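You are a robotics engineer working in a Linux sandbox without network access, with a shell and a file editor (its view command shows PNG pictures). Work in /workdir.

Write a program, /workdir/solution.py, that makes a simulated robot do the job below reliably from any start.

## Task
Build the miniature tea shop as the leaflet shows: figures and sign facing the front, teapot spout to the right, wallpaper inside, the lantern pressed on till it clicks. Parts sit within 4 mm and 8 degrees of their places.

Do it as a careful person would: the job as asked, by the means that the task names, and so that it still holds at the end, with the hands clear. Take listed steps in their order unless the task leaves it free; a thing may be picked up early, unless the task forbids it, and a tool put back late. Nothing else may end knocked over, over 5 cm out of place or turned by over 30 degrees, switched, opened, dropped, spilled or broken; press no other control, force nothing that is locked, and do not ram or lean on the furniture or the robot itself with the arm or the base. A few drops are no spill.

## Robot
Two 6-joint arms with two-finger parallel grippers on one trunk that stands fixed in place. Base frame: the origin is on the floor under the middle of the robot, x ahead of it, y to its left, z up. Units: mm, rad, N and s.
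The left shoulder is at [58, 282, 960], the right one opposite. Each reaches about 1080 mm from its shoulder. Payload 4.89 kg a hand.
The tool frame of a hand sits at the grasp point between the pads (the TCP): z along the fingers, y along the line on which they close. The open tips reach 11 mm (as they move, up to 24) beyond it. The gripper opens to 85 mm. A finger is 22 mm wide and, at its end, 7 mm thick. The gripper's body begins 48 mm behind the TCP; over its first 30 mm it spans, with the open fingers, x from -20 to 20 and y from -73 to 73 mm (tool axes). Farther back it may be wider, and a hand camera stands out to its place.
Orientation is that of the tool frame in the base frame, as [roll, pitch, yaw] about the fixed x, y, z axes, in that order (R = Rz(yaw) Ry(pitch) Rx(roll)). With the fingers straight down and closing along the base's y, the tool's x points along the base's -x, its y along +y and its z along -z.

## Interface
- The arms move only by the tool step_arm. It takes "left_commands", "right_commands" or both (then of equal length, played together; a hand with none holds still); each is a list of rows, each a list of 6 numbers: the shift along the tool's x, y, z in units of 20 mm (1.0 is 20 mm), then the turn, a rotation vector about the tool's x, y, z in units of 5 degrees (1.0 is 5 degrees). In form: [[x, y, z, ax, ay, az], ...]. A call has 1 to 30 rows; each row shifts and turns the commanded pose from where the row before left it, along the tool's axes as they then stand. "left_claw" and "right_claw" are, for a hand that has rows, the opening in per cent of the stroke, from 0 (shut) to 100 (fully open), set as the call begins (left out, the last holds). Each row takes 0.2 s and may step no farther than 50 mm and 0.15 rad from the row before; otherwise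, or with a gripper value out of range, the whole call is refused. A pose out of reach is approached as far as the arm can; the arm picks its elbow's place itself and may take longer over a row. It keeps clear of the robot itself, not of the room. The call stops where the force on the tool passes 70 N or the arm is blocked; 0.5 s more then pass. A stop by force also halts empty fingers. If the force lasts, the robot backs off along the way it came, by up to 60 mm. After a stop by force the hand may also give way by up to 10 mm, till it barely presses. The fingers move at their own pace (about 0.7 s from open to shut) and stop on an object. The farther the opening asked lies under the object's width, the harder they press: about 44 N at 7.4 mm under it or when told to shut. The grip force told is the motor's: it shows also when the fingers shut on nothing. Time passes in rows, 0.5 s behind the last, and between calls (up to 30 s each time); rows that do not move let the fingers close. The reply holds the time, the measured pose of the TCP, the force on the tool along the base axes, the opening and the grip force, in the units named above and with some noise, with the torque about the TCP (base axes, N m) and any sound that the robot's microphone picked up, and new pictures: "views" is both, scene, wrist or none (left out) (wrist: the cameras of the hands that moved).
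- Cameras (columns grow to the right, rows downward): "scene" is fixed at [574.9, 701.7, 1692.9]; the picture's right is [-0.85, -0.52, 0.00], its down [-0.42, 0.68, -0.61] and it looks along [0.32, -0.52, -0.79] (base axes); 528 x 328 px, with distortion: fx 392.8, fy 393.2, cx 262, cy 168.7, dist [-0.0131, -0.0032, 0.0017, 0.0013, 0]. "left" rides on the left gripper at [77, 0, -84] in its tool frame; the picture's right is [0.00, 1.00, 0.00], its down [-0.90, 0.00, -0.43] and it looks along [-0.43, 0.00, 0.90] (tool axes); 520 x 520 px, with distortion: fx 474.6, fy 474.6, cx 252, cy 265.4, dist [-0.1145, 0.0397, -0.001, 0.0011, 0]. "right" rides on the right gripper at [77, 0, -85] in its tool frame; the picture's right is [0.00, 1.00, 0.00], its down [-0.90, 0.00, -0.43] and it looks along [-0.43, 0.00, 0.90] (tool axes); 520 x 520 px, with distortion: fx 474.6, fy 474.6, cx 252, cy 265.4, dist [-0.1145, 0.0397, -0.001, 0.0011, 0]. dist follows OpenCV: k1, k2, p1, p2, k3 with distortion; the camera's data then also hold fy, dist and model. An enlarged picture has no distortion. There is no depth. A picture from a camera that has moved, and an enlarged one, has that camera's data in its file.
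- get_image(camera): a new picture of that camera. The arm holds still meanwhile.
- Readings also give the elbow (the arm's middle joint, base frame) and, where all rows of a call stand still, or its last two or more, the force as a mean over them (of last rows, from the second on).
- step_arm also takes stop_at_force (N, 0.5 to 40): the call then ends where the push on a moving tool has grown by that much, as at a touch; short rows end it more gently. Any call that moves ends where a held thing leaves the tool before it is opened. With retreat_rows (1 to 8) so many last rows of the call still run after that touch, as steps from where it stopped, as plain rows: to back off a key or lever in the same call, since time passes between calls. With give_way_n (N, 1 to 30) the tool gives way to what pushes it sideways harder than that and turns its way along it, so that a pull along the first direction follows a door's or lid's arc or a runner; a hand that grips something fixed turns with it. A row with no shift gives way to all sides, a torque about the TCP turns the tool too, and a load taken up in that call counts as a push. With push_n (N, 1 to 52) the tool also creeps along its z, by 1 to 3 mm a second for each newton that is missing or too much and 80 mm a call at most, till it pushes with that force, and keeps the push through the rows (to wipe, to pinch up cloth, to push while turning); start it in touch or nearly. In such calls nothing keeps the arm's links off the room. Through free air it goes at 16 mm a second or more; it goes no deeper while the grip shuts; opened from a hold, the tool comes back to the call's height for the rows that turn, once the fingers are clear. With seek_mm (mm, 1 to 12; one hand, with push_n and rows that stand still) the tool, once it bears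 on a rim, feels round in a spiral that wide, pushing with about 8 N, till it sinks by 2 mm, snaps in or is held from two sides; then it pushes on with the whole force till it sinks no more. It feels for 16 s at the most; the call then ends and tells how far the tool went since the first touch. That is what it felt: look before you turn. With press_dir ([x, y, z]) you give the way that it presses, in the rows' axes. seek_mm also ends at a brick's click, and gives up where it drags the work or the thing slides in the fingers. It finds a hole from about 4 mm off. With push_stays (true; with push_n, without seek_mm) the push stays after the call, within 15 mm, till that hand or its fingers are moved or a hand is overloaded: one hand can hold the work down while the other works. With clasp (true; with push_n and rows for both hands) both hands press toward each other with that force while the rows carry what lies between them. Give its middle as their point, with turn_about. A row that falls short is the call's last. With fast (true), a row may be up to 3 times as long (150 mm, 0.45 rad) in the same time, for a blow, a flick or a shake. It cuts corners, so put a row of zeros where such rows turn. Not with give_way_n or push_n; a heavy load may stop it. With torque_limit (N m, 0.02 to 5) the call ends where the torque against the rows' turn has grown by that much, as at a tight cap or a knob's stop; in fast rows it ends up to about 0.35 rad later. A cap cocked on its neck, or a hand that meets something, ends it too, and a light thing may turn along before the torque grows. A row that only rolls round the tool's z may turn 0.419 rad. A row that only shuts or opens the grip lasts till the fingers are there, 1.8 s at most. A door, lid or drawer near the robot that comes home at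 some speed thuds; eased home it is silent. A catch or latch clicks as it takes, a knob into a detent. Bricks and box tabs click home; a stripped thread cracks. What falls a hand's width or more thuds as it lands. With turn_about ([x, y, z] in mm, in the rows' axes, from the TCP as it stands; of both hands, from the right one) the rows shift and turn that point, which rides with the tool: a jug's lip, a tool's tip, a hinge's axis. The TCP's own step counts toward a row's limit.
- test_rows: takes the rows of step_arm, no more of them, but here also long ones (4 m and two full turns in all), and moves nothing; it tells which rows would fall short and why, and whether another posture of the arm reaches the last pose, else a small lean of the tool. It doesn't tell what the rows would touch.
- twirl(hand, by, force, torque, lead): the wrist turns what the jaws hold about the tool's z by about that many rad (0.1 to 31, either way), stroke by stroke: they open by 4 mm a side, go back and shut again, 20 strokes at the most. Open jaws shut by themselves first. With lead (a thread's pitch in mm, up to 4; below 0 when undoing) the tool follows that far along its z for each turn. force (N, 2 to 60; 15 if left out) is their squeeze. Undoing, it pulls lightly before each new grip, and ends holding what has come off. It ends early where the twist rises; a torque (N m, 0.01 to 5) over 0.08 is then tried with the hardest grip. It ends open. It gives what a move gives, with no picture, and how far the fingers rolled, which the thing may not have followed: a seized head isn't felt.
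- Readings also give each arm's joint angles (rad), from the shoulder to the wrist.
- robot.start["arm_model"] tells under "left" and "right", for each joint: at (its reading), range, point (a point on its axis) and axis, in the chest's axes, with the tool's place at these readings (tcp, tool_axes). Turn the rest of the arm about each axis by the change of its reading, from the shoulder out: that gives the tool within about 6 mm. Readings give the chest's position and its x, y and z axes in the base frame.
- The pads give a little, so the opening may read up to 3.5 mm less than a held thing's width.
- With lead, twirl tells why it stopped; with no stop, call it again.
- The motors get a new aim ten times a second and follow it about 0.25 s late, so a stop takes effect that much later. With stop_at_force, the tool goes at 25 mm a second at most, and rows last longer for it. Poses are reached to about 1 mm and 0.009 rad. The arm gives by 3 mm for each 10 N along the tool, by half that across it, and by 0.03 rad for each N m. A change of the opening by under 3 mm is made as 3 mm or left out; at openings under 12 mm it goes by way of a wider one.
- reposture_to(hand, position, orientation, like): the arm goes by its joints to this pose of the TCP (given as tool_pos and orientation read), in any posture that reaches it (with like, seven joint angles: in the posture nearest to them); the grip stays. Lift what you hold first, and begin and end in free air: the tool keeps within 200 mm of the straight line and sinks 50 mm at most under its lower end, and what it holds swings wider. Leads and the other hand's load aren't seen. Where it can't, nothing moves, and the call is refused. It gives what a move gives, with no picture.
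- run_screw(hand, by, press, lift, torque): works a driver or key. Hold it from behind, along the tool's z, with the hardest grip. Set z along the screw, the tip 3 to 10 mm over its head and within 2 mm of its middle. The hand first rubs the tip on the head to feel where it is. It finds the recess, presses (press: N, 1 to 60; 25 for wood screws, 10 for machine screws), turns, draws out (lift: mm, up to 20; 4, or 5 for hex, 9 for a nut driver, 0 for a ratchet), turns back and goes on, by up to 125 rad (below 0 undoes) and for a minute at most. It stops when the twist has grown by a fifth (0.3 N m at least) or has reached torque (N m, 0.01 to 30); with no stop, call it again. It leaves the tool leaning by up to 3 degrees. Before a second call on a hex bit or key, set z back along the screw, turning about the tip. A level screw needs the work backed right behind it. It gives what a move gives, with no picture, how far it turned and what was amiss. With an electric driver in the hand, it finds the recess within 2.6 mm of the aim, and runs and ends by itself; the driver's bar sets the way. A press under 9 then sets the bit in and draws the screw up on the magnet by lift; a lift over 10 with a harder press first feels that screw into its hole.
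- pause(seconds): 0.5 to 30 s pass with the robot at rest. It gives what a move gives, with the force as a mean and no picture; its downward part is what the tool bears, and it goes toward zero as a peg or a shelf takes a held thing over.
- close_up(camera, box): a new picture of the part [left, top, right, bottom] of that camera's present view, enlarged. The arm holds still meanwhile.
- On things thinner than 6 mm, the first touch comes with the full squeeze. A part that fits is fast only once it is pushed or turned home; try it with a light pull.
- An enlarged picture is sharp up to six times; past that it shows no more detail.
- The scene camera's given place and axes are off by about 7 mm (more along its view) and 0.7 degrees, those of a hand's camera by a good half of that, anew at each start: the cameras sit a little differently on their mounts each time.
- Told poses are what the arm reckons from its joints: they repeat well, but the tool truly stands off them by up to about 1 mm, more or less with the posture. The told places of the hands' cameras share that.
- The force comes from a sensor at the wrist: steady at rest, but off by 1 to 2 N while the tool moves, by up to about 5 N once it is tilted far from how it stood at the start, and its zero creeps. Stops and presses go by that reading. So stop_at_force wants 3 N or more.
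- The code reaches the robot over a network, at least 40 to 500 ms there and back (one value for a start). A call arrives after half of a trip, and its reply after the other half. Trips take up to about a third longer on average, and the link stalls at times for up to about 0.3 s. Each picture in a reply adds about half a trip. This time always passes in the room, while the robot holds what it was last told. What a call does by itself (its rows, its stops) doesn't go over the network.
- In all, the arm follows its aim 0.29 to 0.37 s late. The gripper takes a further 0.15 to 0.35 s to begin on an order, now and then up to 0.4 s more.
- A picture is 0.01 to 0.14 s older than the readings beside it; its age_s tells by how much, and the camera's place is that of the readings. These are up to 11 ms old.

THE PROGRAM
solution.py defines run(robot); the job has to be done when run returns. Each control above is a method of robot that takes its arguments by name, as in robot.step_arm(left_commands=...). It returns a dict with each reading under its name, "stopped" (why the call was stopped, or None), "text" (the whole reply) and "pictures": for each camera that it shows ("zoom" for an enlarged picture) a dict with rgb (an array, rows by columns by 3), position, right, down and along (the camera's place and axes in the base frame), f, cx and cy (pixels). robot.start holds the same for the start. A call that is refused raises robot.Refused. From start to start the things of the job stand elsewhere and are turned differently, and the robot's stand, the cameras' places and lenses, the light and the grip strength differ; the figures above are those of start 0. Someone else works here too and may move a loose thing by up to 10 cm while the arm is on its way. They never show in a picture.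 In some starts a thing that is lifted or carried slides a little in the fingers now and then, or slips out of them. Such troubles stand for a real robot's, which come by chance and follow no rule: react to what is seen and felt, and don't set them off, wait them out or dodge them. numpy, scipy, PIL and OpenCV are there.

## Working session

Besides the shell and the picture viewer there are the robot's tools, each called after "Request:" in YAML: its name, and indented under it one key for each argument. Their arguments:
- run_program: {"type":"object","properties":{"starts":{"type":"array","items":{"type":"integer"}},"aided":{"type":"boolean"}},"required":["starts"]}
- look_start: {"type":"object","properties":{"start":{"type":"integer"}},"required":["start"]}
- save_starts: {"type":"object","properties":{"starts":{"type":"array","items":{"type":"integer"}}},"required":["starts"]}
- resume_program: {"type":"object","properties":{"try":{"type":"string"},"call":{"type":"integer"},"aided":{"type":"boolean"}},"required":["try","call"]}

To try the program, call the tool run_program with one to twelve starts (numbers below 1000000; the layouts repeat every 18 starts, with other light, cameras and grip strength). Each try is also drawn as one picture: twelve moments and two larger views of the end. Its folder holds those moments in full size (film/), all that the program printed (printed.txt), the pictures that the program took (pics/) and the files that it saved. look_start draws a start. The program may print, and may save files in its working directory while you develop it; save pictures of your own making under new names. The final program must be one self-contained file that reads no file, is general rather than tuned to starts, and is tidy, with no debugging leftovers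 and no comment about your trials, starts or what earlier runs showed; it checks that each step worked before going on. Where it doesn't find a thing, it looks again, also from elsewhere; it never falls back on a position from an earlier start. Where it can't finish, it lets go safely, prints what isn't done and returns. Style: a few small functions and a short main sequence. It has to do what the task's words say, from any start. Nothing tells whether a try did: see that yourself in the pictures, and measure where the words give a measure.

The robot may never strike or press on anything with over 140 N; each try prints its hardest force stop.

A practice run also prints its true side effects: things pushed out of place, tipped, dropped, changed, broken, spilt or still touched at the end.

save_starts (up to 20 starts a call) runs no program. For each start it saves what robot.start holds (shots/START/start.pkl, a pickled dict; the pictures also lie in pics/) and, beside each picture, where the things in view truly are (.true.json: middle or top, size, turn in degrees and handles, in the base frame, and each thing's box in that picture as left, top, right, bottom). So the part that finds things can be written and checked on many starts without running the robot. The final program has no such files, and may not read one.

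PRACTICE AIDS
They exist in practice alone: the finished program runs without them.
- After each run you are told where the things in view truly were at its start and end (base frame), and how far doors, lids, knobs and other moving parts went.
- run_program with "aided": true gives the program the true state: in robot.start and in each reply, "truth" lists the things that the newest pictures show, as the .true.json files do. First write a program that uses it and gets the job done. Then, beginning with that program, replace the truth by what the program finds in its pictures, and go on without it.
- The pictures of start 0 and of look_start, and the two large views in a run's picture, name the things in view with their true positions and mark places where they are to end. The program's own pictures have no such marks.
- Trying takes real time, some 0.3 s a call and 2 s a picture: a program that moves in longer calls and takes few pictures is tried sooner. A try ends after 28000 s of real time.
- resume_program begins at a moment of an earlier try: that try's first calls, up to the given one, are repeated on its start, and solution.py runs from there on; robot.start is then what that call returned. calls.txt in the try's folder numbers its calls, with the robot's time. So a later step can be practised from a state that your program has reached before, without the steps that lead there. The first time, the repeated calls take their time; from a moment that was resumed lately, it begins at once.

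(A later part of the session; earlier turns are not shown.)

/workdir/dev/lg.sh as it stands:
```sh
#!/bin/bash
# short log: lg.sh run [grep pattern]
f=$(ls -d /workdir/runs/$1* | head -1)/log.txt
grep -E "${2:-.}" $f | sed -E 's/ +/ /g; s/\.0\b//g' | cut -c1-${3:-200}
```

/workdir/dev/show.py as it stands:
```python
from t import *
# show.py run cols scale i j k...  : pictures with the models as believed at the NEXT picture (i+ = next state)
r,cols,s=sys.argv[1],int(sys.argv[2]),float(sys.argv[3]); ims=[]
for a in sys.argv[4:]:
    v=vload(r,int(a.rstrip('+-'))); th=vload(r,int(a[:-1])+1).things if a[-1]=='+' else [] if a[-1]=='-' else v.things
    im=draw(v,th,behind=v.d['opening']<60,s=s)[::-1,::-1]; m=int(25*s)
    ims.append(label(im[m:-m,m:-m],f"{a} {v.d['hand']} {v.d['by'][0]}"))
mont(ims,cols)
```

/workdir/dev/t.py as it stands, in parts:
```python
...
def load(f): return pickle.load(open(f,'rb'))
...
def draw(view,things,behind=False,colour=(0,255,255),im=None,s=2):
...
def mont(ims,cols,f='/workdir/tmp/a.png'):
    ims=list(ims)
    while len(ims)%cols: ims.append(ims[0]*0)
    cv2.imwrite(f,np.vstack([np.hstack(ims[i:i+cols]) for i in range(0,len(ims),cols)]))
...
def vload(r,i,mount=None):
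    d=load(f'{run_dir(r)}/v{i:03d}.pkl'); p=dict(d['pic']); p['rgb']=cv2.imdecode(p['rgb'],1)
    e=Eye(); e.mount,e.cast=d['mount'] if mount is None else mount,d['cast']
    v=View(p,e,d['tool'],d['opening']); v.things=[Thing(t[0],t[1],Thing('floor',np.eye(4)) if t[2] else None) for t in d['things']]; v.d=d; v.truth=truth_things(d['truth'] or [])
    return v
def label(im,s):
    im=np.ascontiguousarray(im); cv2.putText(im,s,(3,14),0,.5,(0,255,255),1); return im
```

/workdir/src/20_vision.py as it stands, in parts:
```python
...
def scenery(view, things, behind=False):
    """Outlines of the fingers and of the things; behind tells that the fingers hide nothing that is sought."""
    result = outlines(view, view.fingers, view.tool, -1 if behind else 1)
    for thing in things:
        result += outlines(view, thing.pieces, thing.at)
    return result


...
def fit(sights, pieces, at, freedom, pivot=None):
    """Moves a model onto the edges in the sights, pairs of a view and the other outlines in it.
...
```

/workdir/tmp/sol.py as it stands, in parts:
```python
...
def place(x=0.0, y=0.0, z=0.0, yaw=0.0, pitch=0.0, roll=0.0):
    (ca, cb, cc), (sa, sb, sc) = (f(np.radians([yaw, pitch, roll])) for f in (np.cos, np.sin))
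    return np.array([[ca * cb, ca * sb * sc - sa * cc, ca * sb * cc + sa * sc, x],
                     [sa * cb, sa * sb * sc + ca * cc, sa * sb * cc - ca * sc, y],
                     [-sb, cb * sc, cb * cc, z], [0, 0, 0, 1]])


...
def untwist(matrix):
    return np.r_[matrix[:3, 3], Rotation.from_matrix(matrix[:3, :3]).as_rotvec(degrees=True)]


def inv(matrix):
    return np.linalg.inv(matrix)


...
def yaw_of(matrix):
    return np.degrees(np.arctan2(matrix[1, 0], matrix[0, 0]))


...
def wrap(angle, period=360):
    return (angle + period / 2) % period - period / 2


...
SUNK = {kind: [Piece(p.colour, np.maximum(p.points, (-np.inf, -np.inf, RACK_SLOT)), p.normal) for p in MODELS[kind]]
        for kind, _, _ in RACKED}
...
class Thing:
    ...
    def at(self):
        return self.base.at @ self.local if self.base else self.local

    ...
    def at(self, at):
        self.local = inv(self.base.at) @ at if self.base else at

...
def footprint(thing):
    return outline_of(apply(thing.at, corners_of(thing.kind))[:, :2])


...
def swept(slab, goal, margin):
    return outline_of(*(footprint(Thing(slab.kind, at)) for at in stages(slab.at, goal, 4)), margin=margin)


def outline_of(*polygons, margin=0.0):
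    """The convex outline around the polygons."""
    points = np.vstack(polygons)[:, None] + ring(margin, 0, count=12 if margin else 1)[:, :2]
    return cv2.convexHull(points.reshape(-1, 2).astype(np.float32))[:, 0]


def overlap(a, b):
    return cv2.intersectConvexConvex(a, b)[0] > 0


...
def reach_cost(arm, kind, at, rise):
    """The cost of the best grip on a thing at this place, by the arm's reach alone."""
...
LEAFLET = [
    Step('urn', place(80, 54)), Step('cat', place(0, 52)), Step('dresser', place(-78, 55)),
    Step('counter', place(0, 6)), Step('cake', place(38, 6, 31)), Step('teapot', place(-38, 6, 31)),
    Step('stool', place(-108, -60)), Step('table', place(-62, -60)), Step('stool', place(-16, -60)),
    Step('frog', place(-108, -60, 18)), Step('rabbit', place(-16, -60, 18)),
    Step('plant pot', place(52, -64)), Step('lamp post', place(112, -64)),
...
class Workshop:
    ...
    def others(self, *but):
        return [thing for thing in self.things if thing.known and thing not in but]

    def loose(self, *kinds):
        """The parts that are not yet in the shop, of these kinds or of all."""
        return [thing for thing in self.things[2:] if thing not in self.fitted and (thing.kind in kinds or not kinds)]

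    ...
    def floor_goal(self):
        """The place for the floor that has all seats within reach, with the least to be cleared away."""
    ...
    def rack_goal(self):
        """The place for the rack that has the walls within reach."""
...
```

```bash
cd /workdir/dev; cat > t8.py <<'E'
from t import *
L=load('/workdir/tmp/lay0.pkl')
rob=NS(start=load('/workdir/shots/0/start.pkl'))
def shop_of(i):
    s=Workshop(rob)
    for k,a in L[i]:
        if k=='long wall': s.rack.at=a@place(0,-60,12)
        elif k!='lantern':
            if k=='awning' and i in(1,6,7,15): a=place(720,400,740,85)
            [t for t in s.things if t.kind==k and not t.known][0].at=a
    s.things=s.others(); s.table=outline_of(*map(footprint,s.things)); return s
if __name__=='__main__':
  for i in range(18):
    t0=time.time(); s=shop_of(i); g=s.floor_goal(); lane=swept(s.floor,g,10); sh=(g-s.floor.at)[:2,3]; tu=round(wrap(yaw_of(g)-yaw_of(s.floor.at)))
    bl=[t.kind for t in s.loose() if not t.base and overlap(footprint(t),lane)] if sh.any() or tu else []
    s.floor.at=g
    rg=s.rack_goal(); rs=(rg-s.rack.at)[:2,3]
    print(i,sh,tu,s.floor.at[:2,3].round(),round(yaw_of(g)),bl,[round(float(reach_cost(s.left,st.kind,s.floor.at@st.seat,st.rise)),1) for st in LEAFLET[15:19]],'rack',s.rack.at[:2,3].round(),round(yaw_of(s.rack.at)),rs,[round(float(reach_cost(s.left,t.kind,place(*rs)@t.at,60)),1) for t in s.loose(*SUNK)],round(time.time()-t0,1))
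E
python t8.py
```

```text
0 [-150.   45.] 0 [758. 149.] -88 ['cat', 'stool', 'awning'] [0.0, 0.0, 0.0, 0.0] rack [947. 447.] -103 [-70.   0.] [0.0, 0.0, 0.0, 0.0] 1.2
1 [-110.    0.] 0 [754. -40.] -87 ['urn', 'bush'] [0.1, 0.0, 0.8, 0.0] rack [969. 265.] -86 [-100.    0.] [0.0, 0.0, 0.0, 0.0] 1.1
2 [-20.  30.] -28 [800.  77.] -58 [] [0.0, 0.0, 1.2, 0.0] rack [925. 407.] -80 [-50.   0.] [0.0, 0.0, 0.0, 0.0] 1.0
3 [-60. -15.] 0 [837. 134.] -91 ['stool'] [0.8, 0.0, 0.1, 0.0] rack [926. 475.] -92 [-50.   0.] [0.0, 0.0, 0.0, 0.0] 1.1
4 [-130.   45.] 0 [760. 105.] -87 ['urn', 'table'] [0.0, 0.0, 0.0, 0.0] rack [920. 413.] -101 [-40.   0.] [0.0, 0.0, 0.0, 0.0] 1.2
5 [-190.   15.] 0 [729.  46.] -90 ['counter', 'cake', 'table'] [0.0, 0.0, 0.0, 0.0] rack [910. 394.] -78 [-30.   0.] [0.0, 0.0, 0.0, 0.0] 1.3
6 [-50.   0.] 0 [806.  49.] -156 [] [0.1, 0.8, 0.0, 0.0] rack [992. 379.] -70 [-110.   90.] [0.0, 0.0, 0.0, 0.0] 1.1
7 [-160.    0.] 0 [747.  91.] -88 ['urn', 'plant pot', 'bush'] [0.0, 0.0, 0.0, 0.0] rack [875. 400.] -90 [0. 0.] [0.0, 0.0, 0.0, 0.0] 1.1
8 [-140.   30.] 0 [743.  77.] -88 ['lamp post'] [0.0, 0.0, 0.0, 0.0] rack [935. 379.] -95 [-60.   0.] [0.0, 0.0, 0.0, 0.0] 1.2
9 [-100.   15.] 14 [789.   9.] -77 ['table'] [0.1, 0.0, 0.8, 0.0] rack [943. 313.] -91 [-70.   0.] [0.0, 0.0, 0.0, 0.0] 1.2
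10 [0. 0.] 0 [794.  64.] -177 [] [0.0, 1.7, 0.0, 0.0] rack [964. 372.] -86 [-90.   0.] [0.0, 0.0, 0.0, 0.0] 0.9
11 [-120.  -30.] 0 [795.  96.] -91 ['stool'] [0.1, 0.0, 0.1, 0.0] rack [845. 503.] -107 [0. 0.] [0.0, 0.0, 0.0, 0.0] 1.3
12 [-120.  -15.] 0 [783.  40.] -175 ['urn', 'stool'] [0.0, 1.2, 0.0, 0.0] rack [889. 409.] -99 [0. 0.] [0.1, 0.0, 0.0, 0.0] 1.3
13 [-70. -15.] 0 [787.  96.] -85 [] [0.0, 0.0, 0.1, 0.0] rack [851. 439.] -74 [0. 0.] [0.0, 0.0, 0.0, 0.0] 1.1
14 [-40. -30.] 0 [778.  64.] 96 [] [0.0, 0.0, 0.0, 0.0] rack [934. 432.] -83 [-50. -15.] [0.1, 0.0, 0.0, 0.0] 1.0
15 [-70. -75.] 0 [806.  80.] -89 ['cat', 'plant pot'] [0.4, 0.0, 0.1, 0.0] rack [874. 510.] -78 [0. 0.] [0.0, 0.0, 0.0, 0.0] 1.1
16 [-90.  30.] 28 [768.  85.] -1 [] [0.0, 0.0, 0.1, 0.0] rack [899. 368.] -87 [-20.   0.] [0.0, 0.0, 0.0, 0.0] 1.3
17 [-70.  45.] 14 [757.  66.] 2 ['bush'] [0.0, 0.0, 0.1, 0.0] rack [924. 379.] -112 [-40.   0.] [0.0, 0.0, 0.0, 0.0] 1.1
```

Request:
run_program:
  starts: [37]
  aided: true

```text
start 37: the program ran to its end; ended at 675 s after 278 calls; force stops 0; side effects: none; picture: runs/017_start37/film.png
truly, at the start (base frame, mm): miniature shop floor middle [864.0, -40.0, 755.0], turned -87.0 degrees; miniature dresser middle [978.0, -270.0, 776.0], turned -6.0 degrees; miniature counter middle [789.0, -408.0, 760.0], turned 88.0 degrees; miniature tea urn middle [669.0, -155.0, 767.0], turned 8.0 degrees; miniature teapot middle [830.0, -254.0, 753.0], turned -104.0 degrees; miniature cake middle [730.0, -289.0, 749.0], turned -94.0 degrees; miniature table middle [985.0, -381.0, 758.0], turned 101.0 degrees; miniature stool middle [903.0, -330.0, 753.0], turned -38.0 degrees; miniature stool middle [883.0, -530.0, 753.0], turned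 -144.0 degrees; miniature plant pot middle [765.0, -228.0, 760.0], turned 98.0 degrees; miniature bush middle [717.0, 52.0, 762.0], turned 6.0 degrees; miniature lamp post middle [914.0, -221.0, 777.0], turned 27.0 degrees; small cat figure middle [664.0, -228.0, 769.0], turned -72.0 degrees; small frog figure middle [668.0, -296.0, 768.0], turned -100.0 degrees; small rabbit figure middle [673.0, -411.0, 775.0], turned -68.0 degrees; long miniature wall middle [1029.0, 269.0, 813.0], turned -86.0 degrees
truly, at the end (base frame, mm): miniature shop floor middle [753.0, -42.0, 755.0], turned -87.0 degrees; miniature dresser middle [978.0, -270.0, 776.0], turned -6.0 degrees; miniature counter middle [789.0, -408.0, 760.0], turned 88.0 degrees; miniature tea urn middle [720.0, -348.0, 767.0], turned -13.0 degrees; miniature teapot middle [830.0, -254.0, 753.0], turned -104.0 degrees; miniature cake middle [730.0, -289.0, 749.0], turned -94.0 degrees; miniature table middle [985.0, -381.0, 758.0], turned 101.0 degrees; miniature stool middle [903.0, -330.0, 753.0], turned -38.0 degrees; miniature stool middle [883.0, -530.0, 753.0], turned -144.0 degrees; miniature plant pot middle [765.0, -228.0, 760.0], turned 98.0 degrees; miniature bush middle [779.0, 161.0, 762.0], turned 6.0 degrees; miniature lamp post middle [696.0, -157.0, 799.0], turned -55.0 degrees; small cat figure middle [664.0, -228.0, 769.0], turned -72.0 degrees; small frog figure middle [668.0, -296.0, 768.0], turned -100.0 degrees; small rabbit figure middle [673.0, -411.0, 775.0], turned -68.0 degrees; long miniature wall middle [835.0, -43.0, 818.0], turned -87.0 degrees
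```

```bash
cd /workdir; bash dev/lg.sh 017 . 250 | grep -v 'pic v' | grep -v checkpoint | cut -c1-230| tail -n +4; cat runs/017*/printed.txt
```

```text
[39|112] [floor(864,-40.3,762,-86.8),rack(968.5,264.6,762,-86),urn(669.2,-155.6,740,0),cat(663.9,-229.2,740,-78.1),dresser(977.4,-269.7,740,-6.3),counter(790.1,-408.8,740,87.8),cake(730.8,-289.6,740,0),teapot(829.9,-253.8,740,-103
[39|112] floor_goal = (754,-40.3,762,-86.8)
[39|112] slide floor(864,-40.3,762,-86.8) floor(864,-40.3,762,-86.8) (754,-40.3,762,-86.8)
[39|112] relay_plan urn(669.2,-155.6,740,0) = Plan(0 right w30 yaw20 tilt0 x-0 ->(718.5,-348.1,740,-20))
[39|112] seize urn(669.2,-155.6,740,0) Plan(0 right w30 yaw20 tilt0 x-0 ->(718.5,-348.1,740,-20))
[41|141] refit urn(668.2,-156,740,0) m0.42 d[-1. -0.4 0. ]
[44|147] ~ right {'right_claw': 0} pos [668.2, -155.9, 781.2] F [-0.6, -0.5, 0.2] T [0.08, -0.08, 0] open 29.2 
[50|158] lowered urn True [ 0. 0.1 -0.2 0.2 0.1 0. ]
[54|164] refit urn(719.7,-348.4,740,-20) m0.40 d[1.3 0.1 0. ]
[54|164] relay_plan bush(716.7,50.9,740,0) = Plan(0 left w34 yaw0 tilt0 x-0 ->(778.5,161.9,740,0))
[54|164] seize bush(716.7,50.9,740,0) Plan(0 left w34 yaw0 tilt0 x-0 ->(778.5,161.9,740,0))
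[57|178] refit bush(716.7,51.4,740,0) m0.86 d[-0. 0.5 0. ]
[63|188] ~ left {'left_claw': 0} pos [716.6, 51.9, 765.7] F [0.8, -0.3, 0.1] T [0.03, 0.12, 0.01] open 33.6 
[71|201] lowered bush True [ 0.1 -0.3 0.1 0.1 0. 0.1]
[75|207] refit bush(778.7,161.4,740,0) m0.88 d[ 0.2 -0.5 0. ]
[75|207] seize floor(864,-40.3,762,-86.8) Plan(0.1 right w8 yaw0 tilt-12 x2 ->(754,-40.3,762,-86.8))
[78|221] refit floor(863.3,-40,762,-86.8) m0.54 d[-0.3 -0.7 0. ]
[84|232] ~ right {'right_claw': 0} pos [870.1, -41.7, 789.7] F [2.1, 0, 0] T [0.06, 0.06, -0.05] open 8 
[88|245] study floor(752.4,-40.4,762,-86.6)
[94|262] install lamp post
[94|262] seize lamp post(913.8,-221.7,740,0) Plan(0 right w17 yaw0 tilt0 x-0 ->(695.4,-157.5,762,-86.5))
[96|270] refit lamp post(913.6,-221.9,740,0) m0.54 d[-0.2 -0.2 0. ]
[101|279] ~ right {'right_claw': 0} pos [914, -221.8, 819.6] F [-0.3, -0.2, 0.1] T [0.04, -0.05, 0] open 17.6 
[106|288] inspect floor [-0.3 -0.5 -1.7 -0. 0.1 0. ] 1.00 still [ 0.5 -0.2 -0.6 -0.7 0.2 -0.1] 0.62
[110|296] lowered lamp post True [-0.1 0.1 1.7 -0.2 0. 0. ]
[114|301] refit lamp post(694.5,-157.2,762,-86.4) m0.59 d[-0.1 -0.4 -0. ]
[114|301] install lantern
[114|301] seize lantern(816.9,-319.5,740,0) Plan(0 right w28 yaw20 tilt0 x-0 ->(694.9,-157.3,828,-106.4))
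[116|308] refit lantern(815.5,-319.8,740,0) m0.53 d[-1.4 -0.3 0. ]
[119|314] ~ right {'right_claw': 0} pos [815.5, -320.1, 768.1] F [-0.7, -0.1, 0.6] T [0.02, -0.11, 0] open 26.8 
[124|324] inspect floor [-0.2 -0.1 -1.8 -0. 0.1 0. ] 0.99 still [ 0.5 0.5 -0.5 -0. 0.1 0.1] 0.64
[128|332] ~ right {'stop_at_force': 7} pos [696.3, -157.6, 857.5] F [-0.8, 0.2, 0.4] T [0.08, -0.07, 0] open 26.8 stopped in row 11 (right hand): touch
[129|349] ~ right {'push_n': 10, 'seek_mm': 4} pos [697.8, -156.7, 857.4] F [-3.2, 1, 8] T [0.02, 0.05, -0.01] open 26.8 the right tool went since the first touch: [1.1, 0.9, 0.1]
[129|349] lowered lantern True [-2.2 1.5 3.3 -0.2 0.3 -0.2]
[130|351] ~ right {'push_n': 12} pos [697.8, -156.3, 857.3] F [-3.9, 0.6, 11.5] T [-0.02, 0.07, 0] open 26.8 
[131|353] ~ right {'push_n': 24} pos [697.8, -156.2, 856.3] F [-7.3, 0.7, 22.4] T [-0.04, 0.21, 0] open 26.8 heard: snap
[132|354] ~ right {'push_n': 36} pos [699.5, -155.8, 855.2] F [-4.3, 1.2, 34.5] T [-0.01, 0, -0.01] open 26.8 
[133|356] ~ right {'push_n': 48} pos [699.6, -155.9, 843.7] F [-4.4, -1.1, 34.9] T [0.05, -0.08, -0.01] open 26.4 
[137|362] refit lantern(695.1,-156.4,828,-106.4) m0.58 d[-0.8 0.1 -0. ]
[137|362] rack_goal = (888.5,294.6,762,-86)
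[137|362] slide rack(968.5,264.6,762,-86) sign(908.5,260.6,750,-86.1) (888.5,294.6,762,-86)
[137|362] seize sign(908.5,260.6,750,-86.1) Plan(0 left w5 yaw0 tilt0 x-0 ->(828.5,290.6,750,-86.1))
[140|375] refit sign(908.7,260.6,750,-85.9) m0.32 d[0. 0.1 0.2]
[146|385] ~ left {'left_claw': 0} pos [908.9, 260.9, 800.3] F [0.7, -0.8, 0.2] T [0.1, 0.1, 0.01] open 4.8 
[150|398] study rack(890.5,292.3,762,-86.2)
[156|414] install long wall
[156|414] seize long wall(951.1,294.8,750,-86.8) Plan(0.8 left w8 yaw180 tilt-20 x0 ->(833.5,-36.3,748,-86.4))
[158|419] refit long wall(951.7,294.9,750,-86.8) m0.86 d[-0. 0.6 0. ]
[162|426] ~ left {'left_claw': 0} pos [951.7, 294.7, 874.8] F [1.7, -1.1, -0.7] T [0.09, 0.21, -0.04] open 8 
[167|436] inspect floor [ 0.5 1.3 0.1 -0. 0.1 -0.4] 0.96 still [-0. 0.1 0.3 -0.2 -0. -0.1] 0.59
[172|444] ~ left {'stop_at_force': 7} pos [836.2, -37, 886.8] F [1.7, -0.9, 0.3] T [0.15, 0.21, -0.06] open 8 stopped in row 7 (left hand): touch
[173|452] ~ left {'push_n': 10, 'seek_mm': 4} pos [832.9, -38.6, 879.6] F [2.5, -0.3, 0.8] T [0.03, 0.29, -0.11] open 8 the left tool went since the first touch: [-3.4, -1.4, -7.5] | stopped in row 4 (left hand): it sank and bears
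[173|452] lowered long wall True [ 7.7 0.2 6.9 1.3 -3.1 0. ]
[177|457] refit long wall(835.4,-37.6,748,-86.7) m0.33 d[0.4 0.5 0.1]
[177|457] install short wall
[177|457] seize short wall(887.2,360.6,750,-86.9) Plan(0 left w8 yaw0 tilt0 x-0 ->(788,86.4,748,3.2))
[180|466] refit short wall(887.8,360.3,750,-87.2) m0.65 d[ 0.3 0.6 -0.3]
[184|473] ~ left {'left_claw': 0} pos [887.7, 360.6, 880.7] F [1.6, -0.2, 0.6] T [-0.01, 0.17, 0.04] open 8 
[189|483] inspect floor [-0.4 -0.2 0.1 0.1 0. -0. ] 0.99 slid [-0.4 -1.2 -0.6 -0.7 0.5 -0.2] 0.62
[194|492] ~ left {'stop_at_force': 7} pos [786.8, 85.9, 892.8] F [0.9, -0.8, 0.6] T [0.1, 0.2, 0.02] open 8 stopped in row 7 (left hand): touch
[195|498] ~ left {'push_n': 10, 'seek_mm': 4} pos [787, 83.5, 878.4] F [0.7, -1, 0.4] T [0.11, 0.14, 0.02] open 8 the left tool went since the first touch: [0, -2.5, -14.2] | stopped in row 4 (left hand): it sank and bears again, 
[195|498] lowered short wall True [ 2.1 -1.3 -1.1 0.7 -0.7 -0.2]
[199|503] refit short wall(787.7,87.1,748,3.2) m0.60 d[-0. 0.3 0. ]
[199|503] install short wall
[199|503] seize short wall(894.8,221.3,750,-86.6) Plan(1.4 left w8 yaw0 tilt-20 x-0 ->(801.6,-164.9,748,-176.8))
[201|508] refit short wall(895.8,220.8,750,-86.6) m0.66 d[0.5 1. 0. ]
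[206|517] ~ left {'left_claw': 0} pos [895.8, 220.9, 881.8] F [0.8, 0.2, 2.2] T [-0.06, 0.09, 0.05] open 8 
[211|527] inspect floor [ 0.3 0.3 0.4 -0. -0. 0. ] 0.91 still [-0.4 -0.4 -0.1 -0.1 0.2 -0. ] 0.55
[214|534] lowered short wall True [-0.1 0. -0.5 0. 0. 0.1]
[218|540] refit short wall(802.4,-165.2,748,-176.9) m0.40 d[-0.4 0.1 -0.1]
[218|540] slide rack(891.1,290.6,762,-86.8) sign(831.2,287.4,750,-86.7) (968.5,264.6,762,-86)
[218|540] seize sign(831.2,287.4,750,-86.7) Plan(0 left w5 yaw0 tilt0 x-0 ->(908.7,260.6,750,-85.9))
[220|545] refit sign(830.7,288.4,750,-86.4) m0.26 d[-1. -0.4 0.3]
[226|556] ~ left {'left_claw': 0} pos [830.4, 288.3, 799.9] F [1.7, -0.4, 0] T [0.04, 0.13, 0] open 4.8 
[230|568] study rack(967.1,266,762,-85.7)
[236|586] install awning
[236|586] seize awning(728.9,274.4,740,74.9) Plan(0 left w52 yaw0 tilt0 x-0 ->(795,-39.4,874,-86.8))
[238|593] refit awning(728.7,274,740,74.9) m0.79 d[-0.4 0.1 -0. ]
[242|600] ~ left {'left_claw': 0} pos [729.1, 274, 762.4] F [0.8, -0.8, 0.2] T [0.1, 0.17, -0.02] open 52 
[248|613] inspect floor [ 0. -0.1 -0.1 0. -0. -0. ] 0.99 still [ 0.1 -0.1 -0.2 -0. -0. 0.1] 0.84
[253|622] lowered awning True [-0.5 0.1 0.2 0.2 0. 0.2]
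[257|628] refit awning(794.9,-39.4,874,-86.7) m0.81 d[-0. 0.1 0.2]
[257|628] install sign
[257|628] seize sign(904.8,265.6,750,-84.9) Plan(0.1 left w5 yaw180 tilt-12 x-1 ->(794.9,-39.4,872,-86.7))
[260|638] refit sign(905.5,262.1,750,-86.3) m0.19 d[ 3.6 0.4 -1.4]
[263|644] ~ left {'left_claw': 0} pos [905.4, 262.7, 800.9] F [1.8, -0.1, 0.1] T [0.02, 0.21, -0.02] open 4.8 
[268|653] inspect awning [-0.2 -0.3 -0.5 -0. -0. 0. ] 0.99 slid [-0.1 -0.2 -0.8 0.5 0.9 -0.7] 0.55
[273|663] lowered sign True [ 0.4 -0.4 -0.1 -0.2 0.4 0.1]
[277|668] refit sign(794.3,-39.5,872,-86.7) m0.36 d[ 0.3 -0.3 -0.1]
[278|674] end; real 500
```

```bash
cd /workdir
bash dev/lg.sh 017 'pic v' | tail -32 | sed 's/ pic//' | tr '\n' ' '; cd dev; python show.py 017 3 1 38+ 39+ 40+ 55+ 56+ 57+
```

```text
[116|308] v030 right seize [120|314] v031 right take [124|324] v032 right inspect [137|362] v033 right carry [140|375] v034 left seize [152|402] v035 left views_of [154|408] v036 left views_of [156|414] v037 left views_of [158|419] v038 left seize [163|426] v039 left take [167|436] v040 left inspect [177|457] v041 left carry [180|466] v042 left seize [185|473] v043 left take [189|483] v044 left inspect [199|503] v045 left carry [201|508] v046 left seize [207|517] v047 left take [211|527] v048 left inspect [218|540] v049 left carry [220|545] v050 left seize [232|573] v051 left views_of [234|579] v052 left views_of [236|586] v053 left views_of [238|593] v054 left seize [243|600] v055 left take [248|613] v056 left inspect [257|628] v057 left carry [260|638] v058 left seize [264|644] v059 left take [268|653] v060 left inspect [277|668] v061 left carry 
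```

```bash
cd /workdir/dev; python show.py 017 3 1 35+ 36+ 37+ 51+ 52+ 53+ >/dev/null; python - <<'E'
from t import *
ims=[]
for ix,n in (((35,36,37),38),((51,52,53),54)):
    th=vload('017',n).things
    for i in ix:
        v=vload('017',i); ims.append(label(draw(v,th,s=1)[::-1,::-1][25:-25,25:-25],str(i)))
mont(ims,3)
E
```

```text
(no output)
```

View /workdir/tmp/a.png

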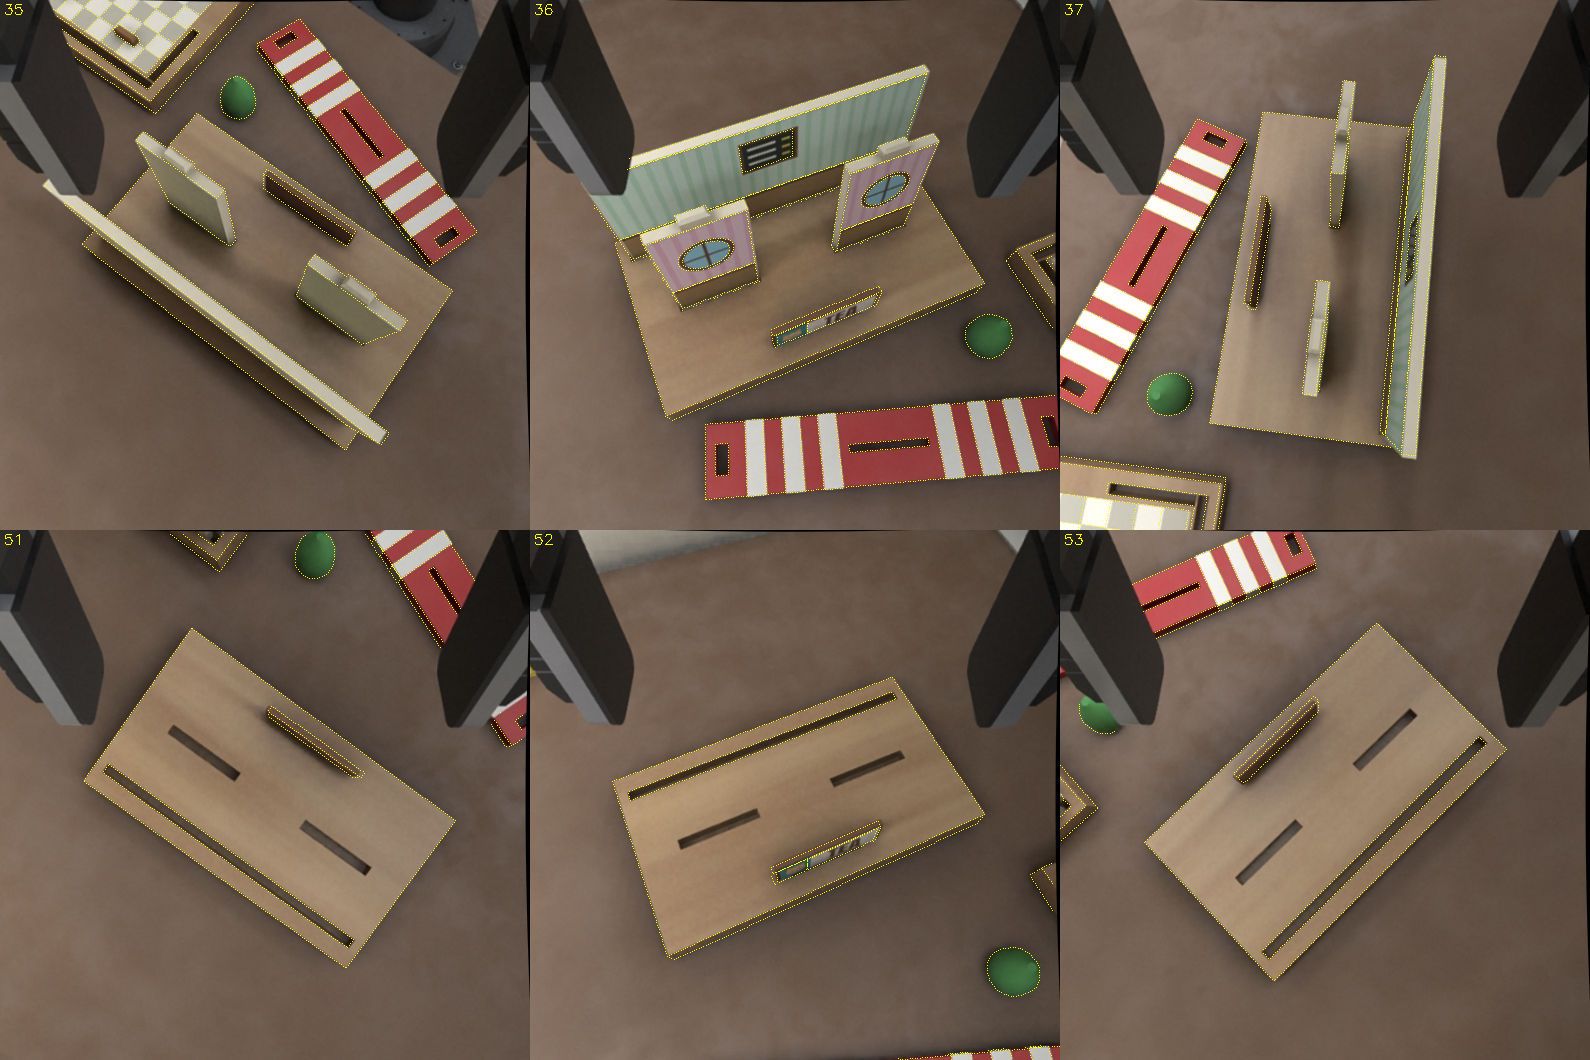

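```bash
cd /workdir/dev; python - <<'E'
from t import *
for ix,n in (((3,4,5,6,8,10),17),((35,36,37),38),((51,52,53),54)):
    th=vload('017',n).things; m=vload('017',38).eye.mount; vs=[vload('017',i,m) for i in ix]
    rack=[t for t in th if t.kind=='rack'][0]
    for t in [rack]+[t for t in th if t.base and np.linalg.norm(t.at[:2,3]-rack.at[:2,3])<100]:
        s=[(v,scenery(v,[o for o in th if o is not t])) for v in vs]
        at,share,c=fit(s,t.pieces,t.at,(4,4,2,1,1,6))
        print(ix[0],t.kind,'believed',untwist(inv(rack.at)@t.at)[[0,1,5]],'fit',untwist(inv(rack.at)@at),round(share,2))
v=vload('017',40)
print([(t['name'],t['centre'],t['yaw']) for t in v.d['truth'] if 'wall' in t['name'] or 'floor' in t['name']], [ (t.kind,t.at[:3,3]) for t in v.things if t.kind in('floor',)])
for i in (38,39): 
  v=vload('017',i);print([(t['name'],t['centre'],t['yaw']) for t in v.d['truth'] if 'wall' in t['name']])
E
python show.py 017 4 .75 38 39 40 41
```

```text
3 rack believed [0. 0. 0.] fit [-0.2   0.07 -0.53 -0.33  0.12  0.13] 0.73
3 long wall believed [-0.84 60.08 -0.  ] fit [ -0.51  59.43 -11.7   -0.3    0.11   0.06] 0.93
3 short wall believed [-70.04  -0.02  -0.07] fit [-70.14  -0.39 -11.84  -0.21   0.05  -0.01] 0.84
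3 short wall believed [69.45 -0.22  0.19] fit [ 69.4   -0.41 -12.23  -0.32   0.2    0.26] 0.85
3 sign believed [ -0.15 -60.13  -0.04] fit [ -0.12 -59.95 -12.46  -0.13   0.1   -0.1 ] 0.6
35 rack believed [ 0. -0.  0.] fit [ 0.01  0.   -0.3  -0.13  0.01  0.  ] 0.87
35 long wall believed [-0.84 60.08 -0.  ] fit [  0.65  60.23 -11.9   -0.19   0.03   0.01] 0.82
35 short wall believed [-70.04  -0.02  -0.07] fit [-69.38  -0.06 -12.2   -0.2   -0.17  -0.33] 0.72
35 short wall believed [69.45 -0.22  0.19] fit [ 69.88  -0.08 -12.13  -0.27  -0.01   0.21] 0.79
35 sign believed [ -0.13 -60.01   0.13] fit [ -1.22 -60.16 -12.51  -0.04   0.33   0.35] 0.6
51 rack believed [0. 0. 0.] fit [-0.02  0.1  -0.3  -0.12  0.02 -0.  ] 0.94
51 sign believed [ -1.11 -60.44   0.42] fit [  1.82 -59.63 -12.53  -0.41   0.04  -0.25] 0.58
[('miniature shop floor', [753.0, -42.0, 755.0], -87.0), ('long miniature wall', [835.0, -38.0, 847.0], -86.0)] [('floor', array([751.7 , -41.35, 762.  ]))]
[('long miniature wall', [952.0, 293.0, 813.0], -87.0)]
[('long miniature wall', [952.0, 293.0, 813.0], -87.0)]
```

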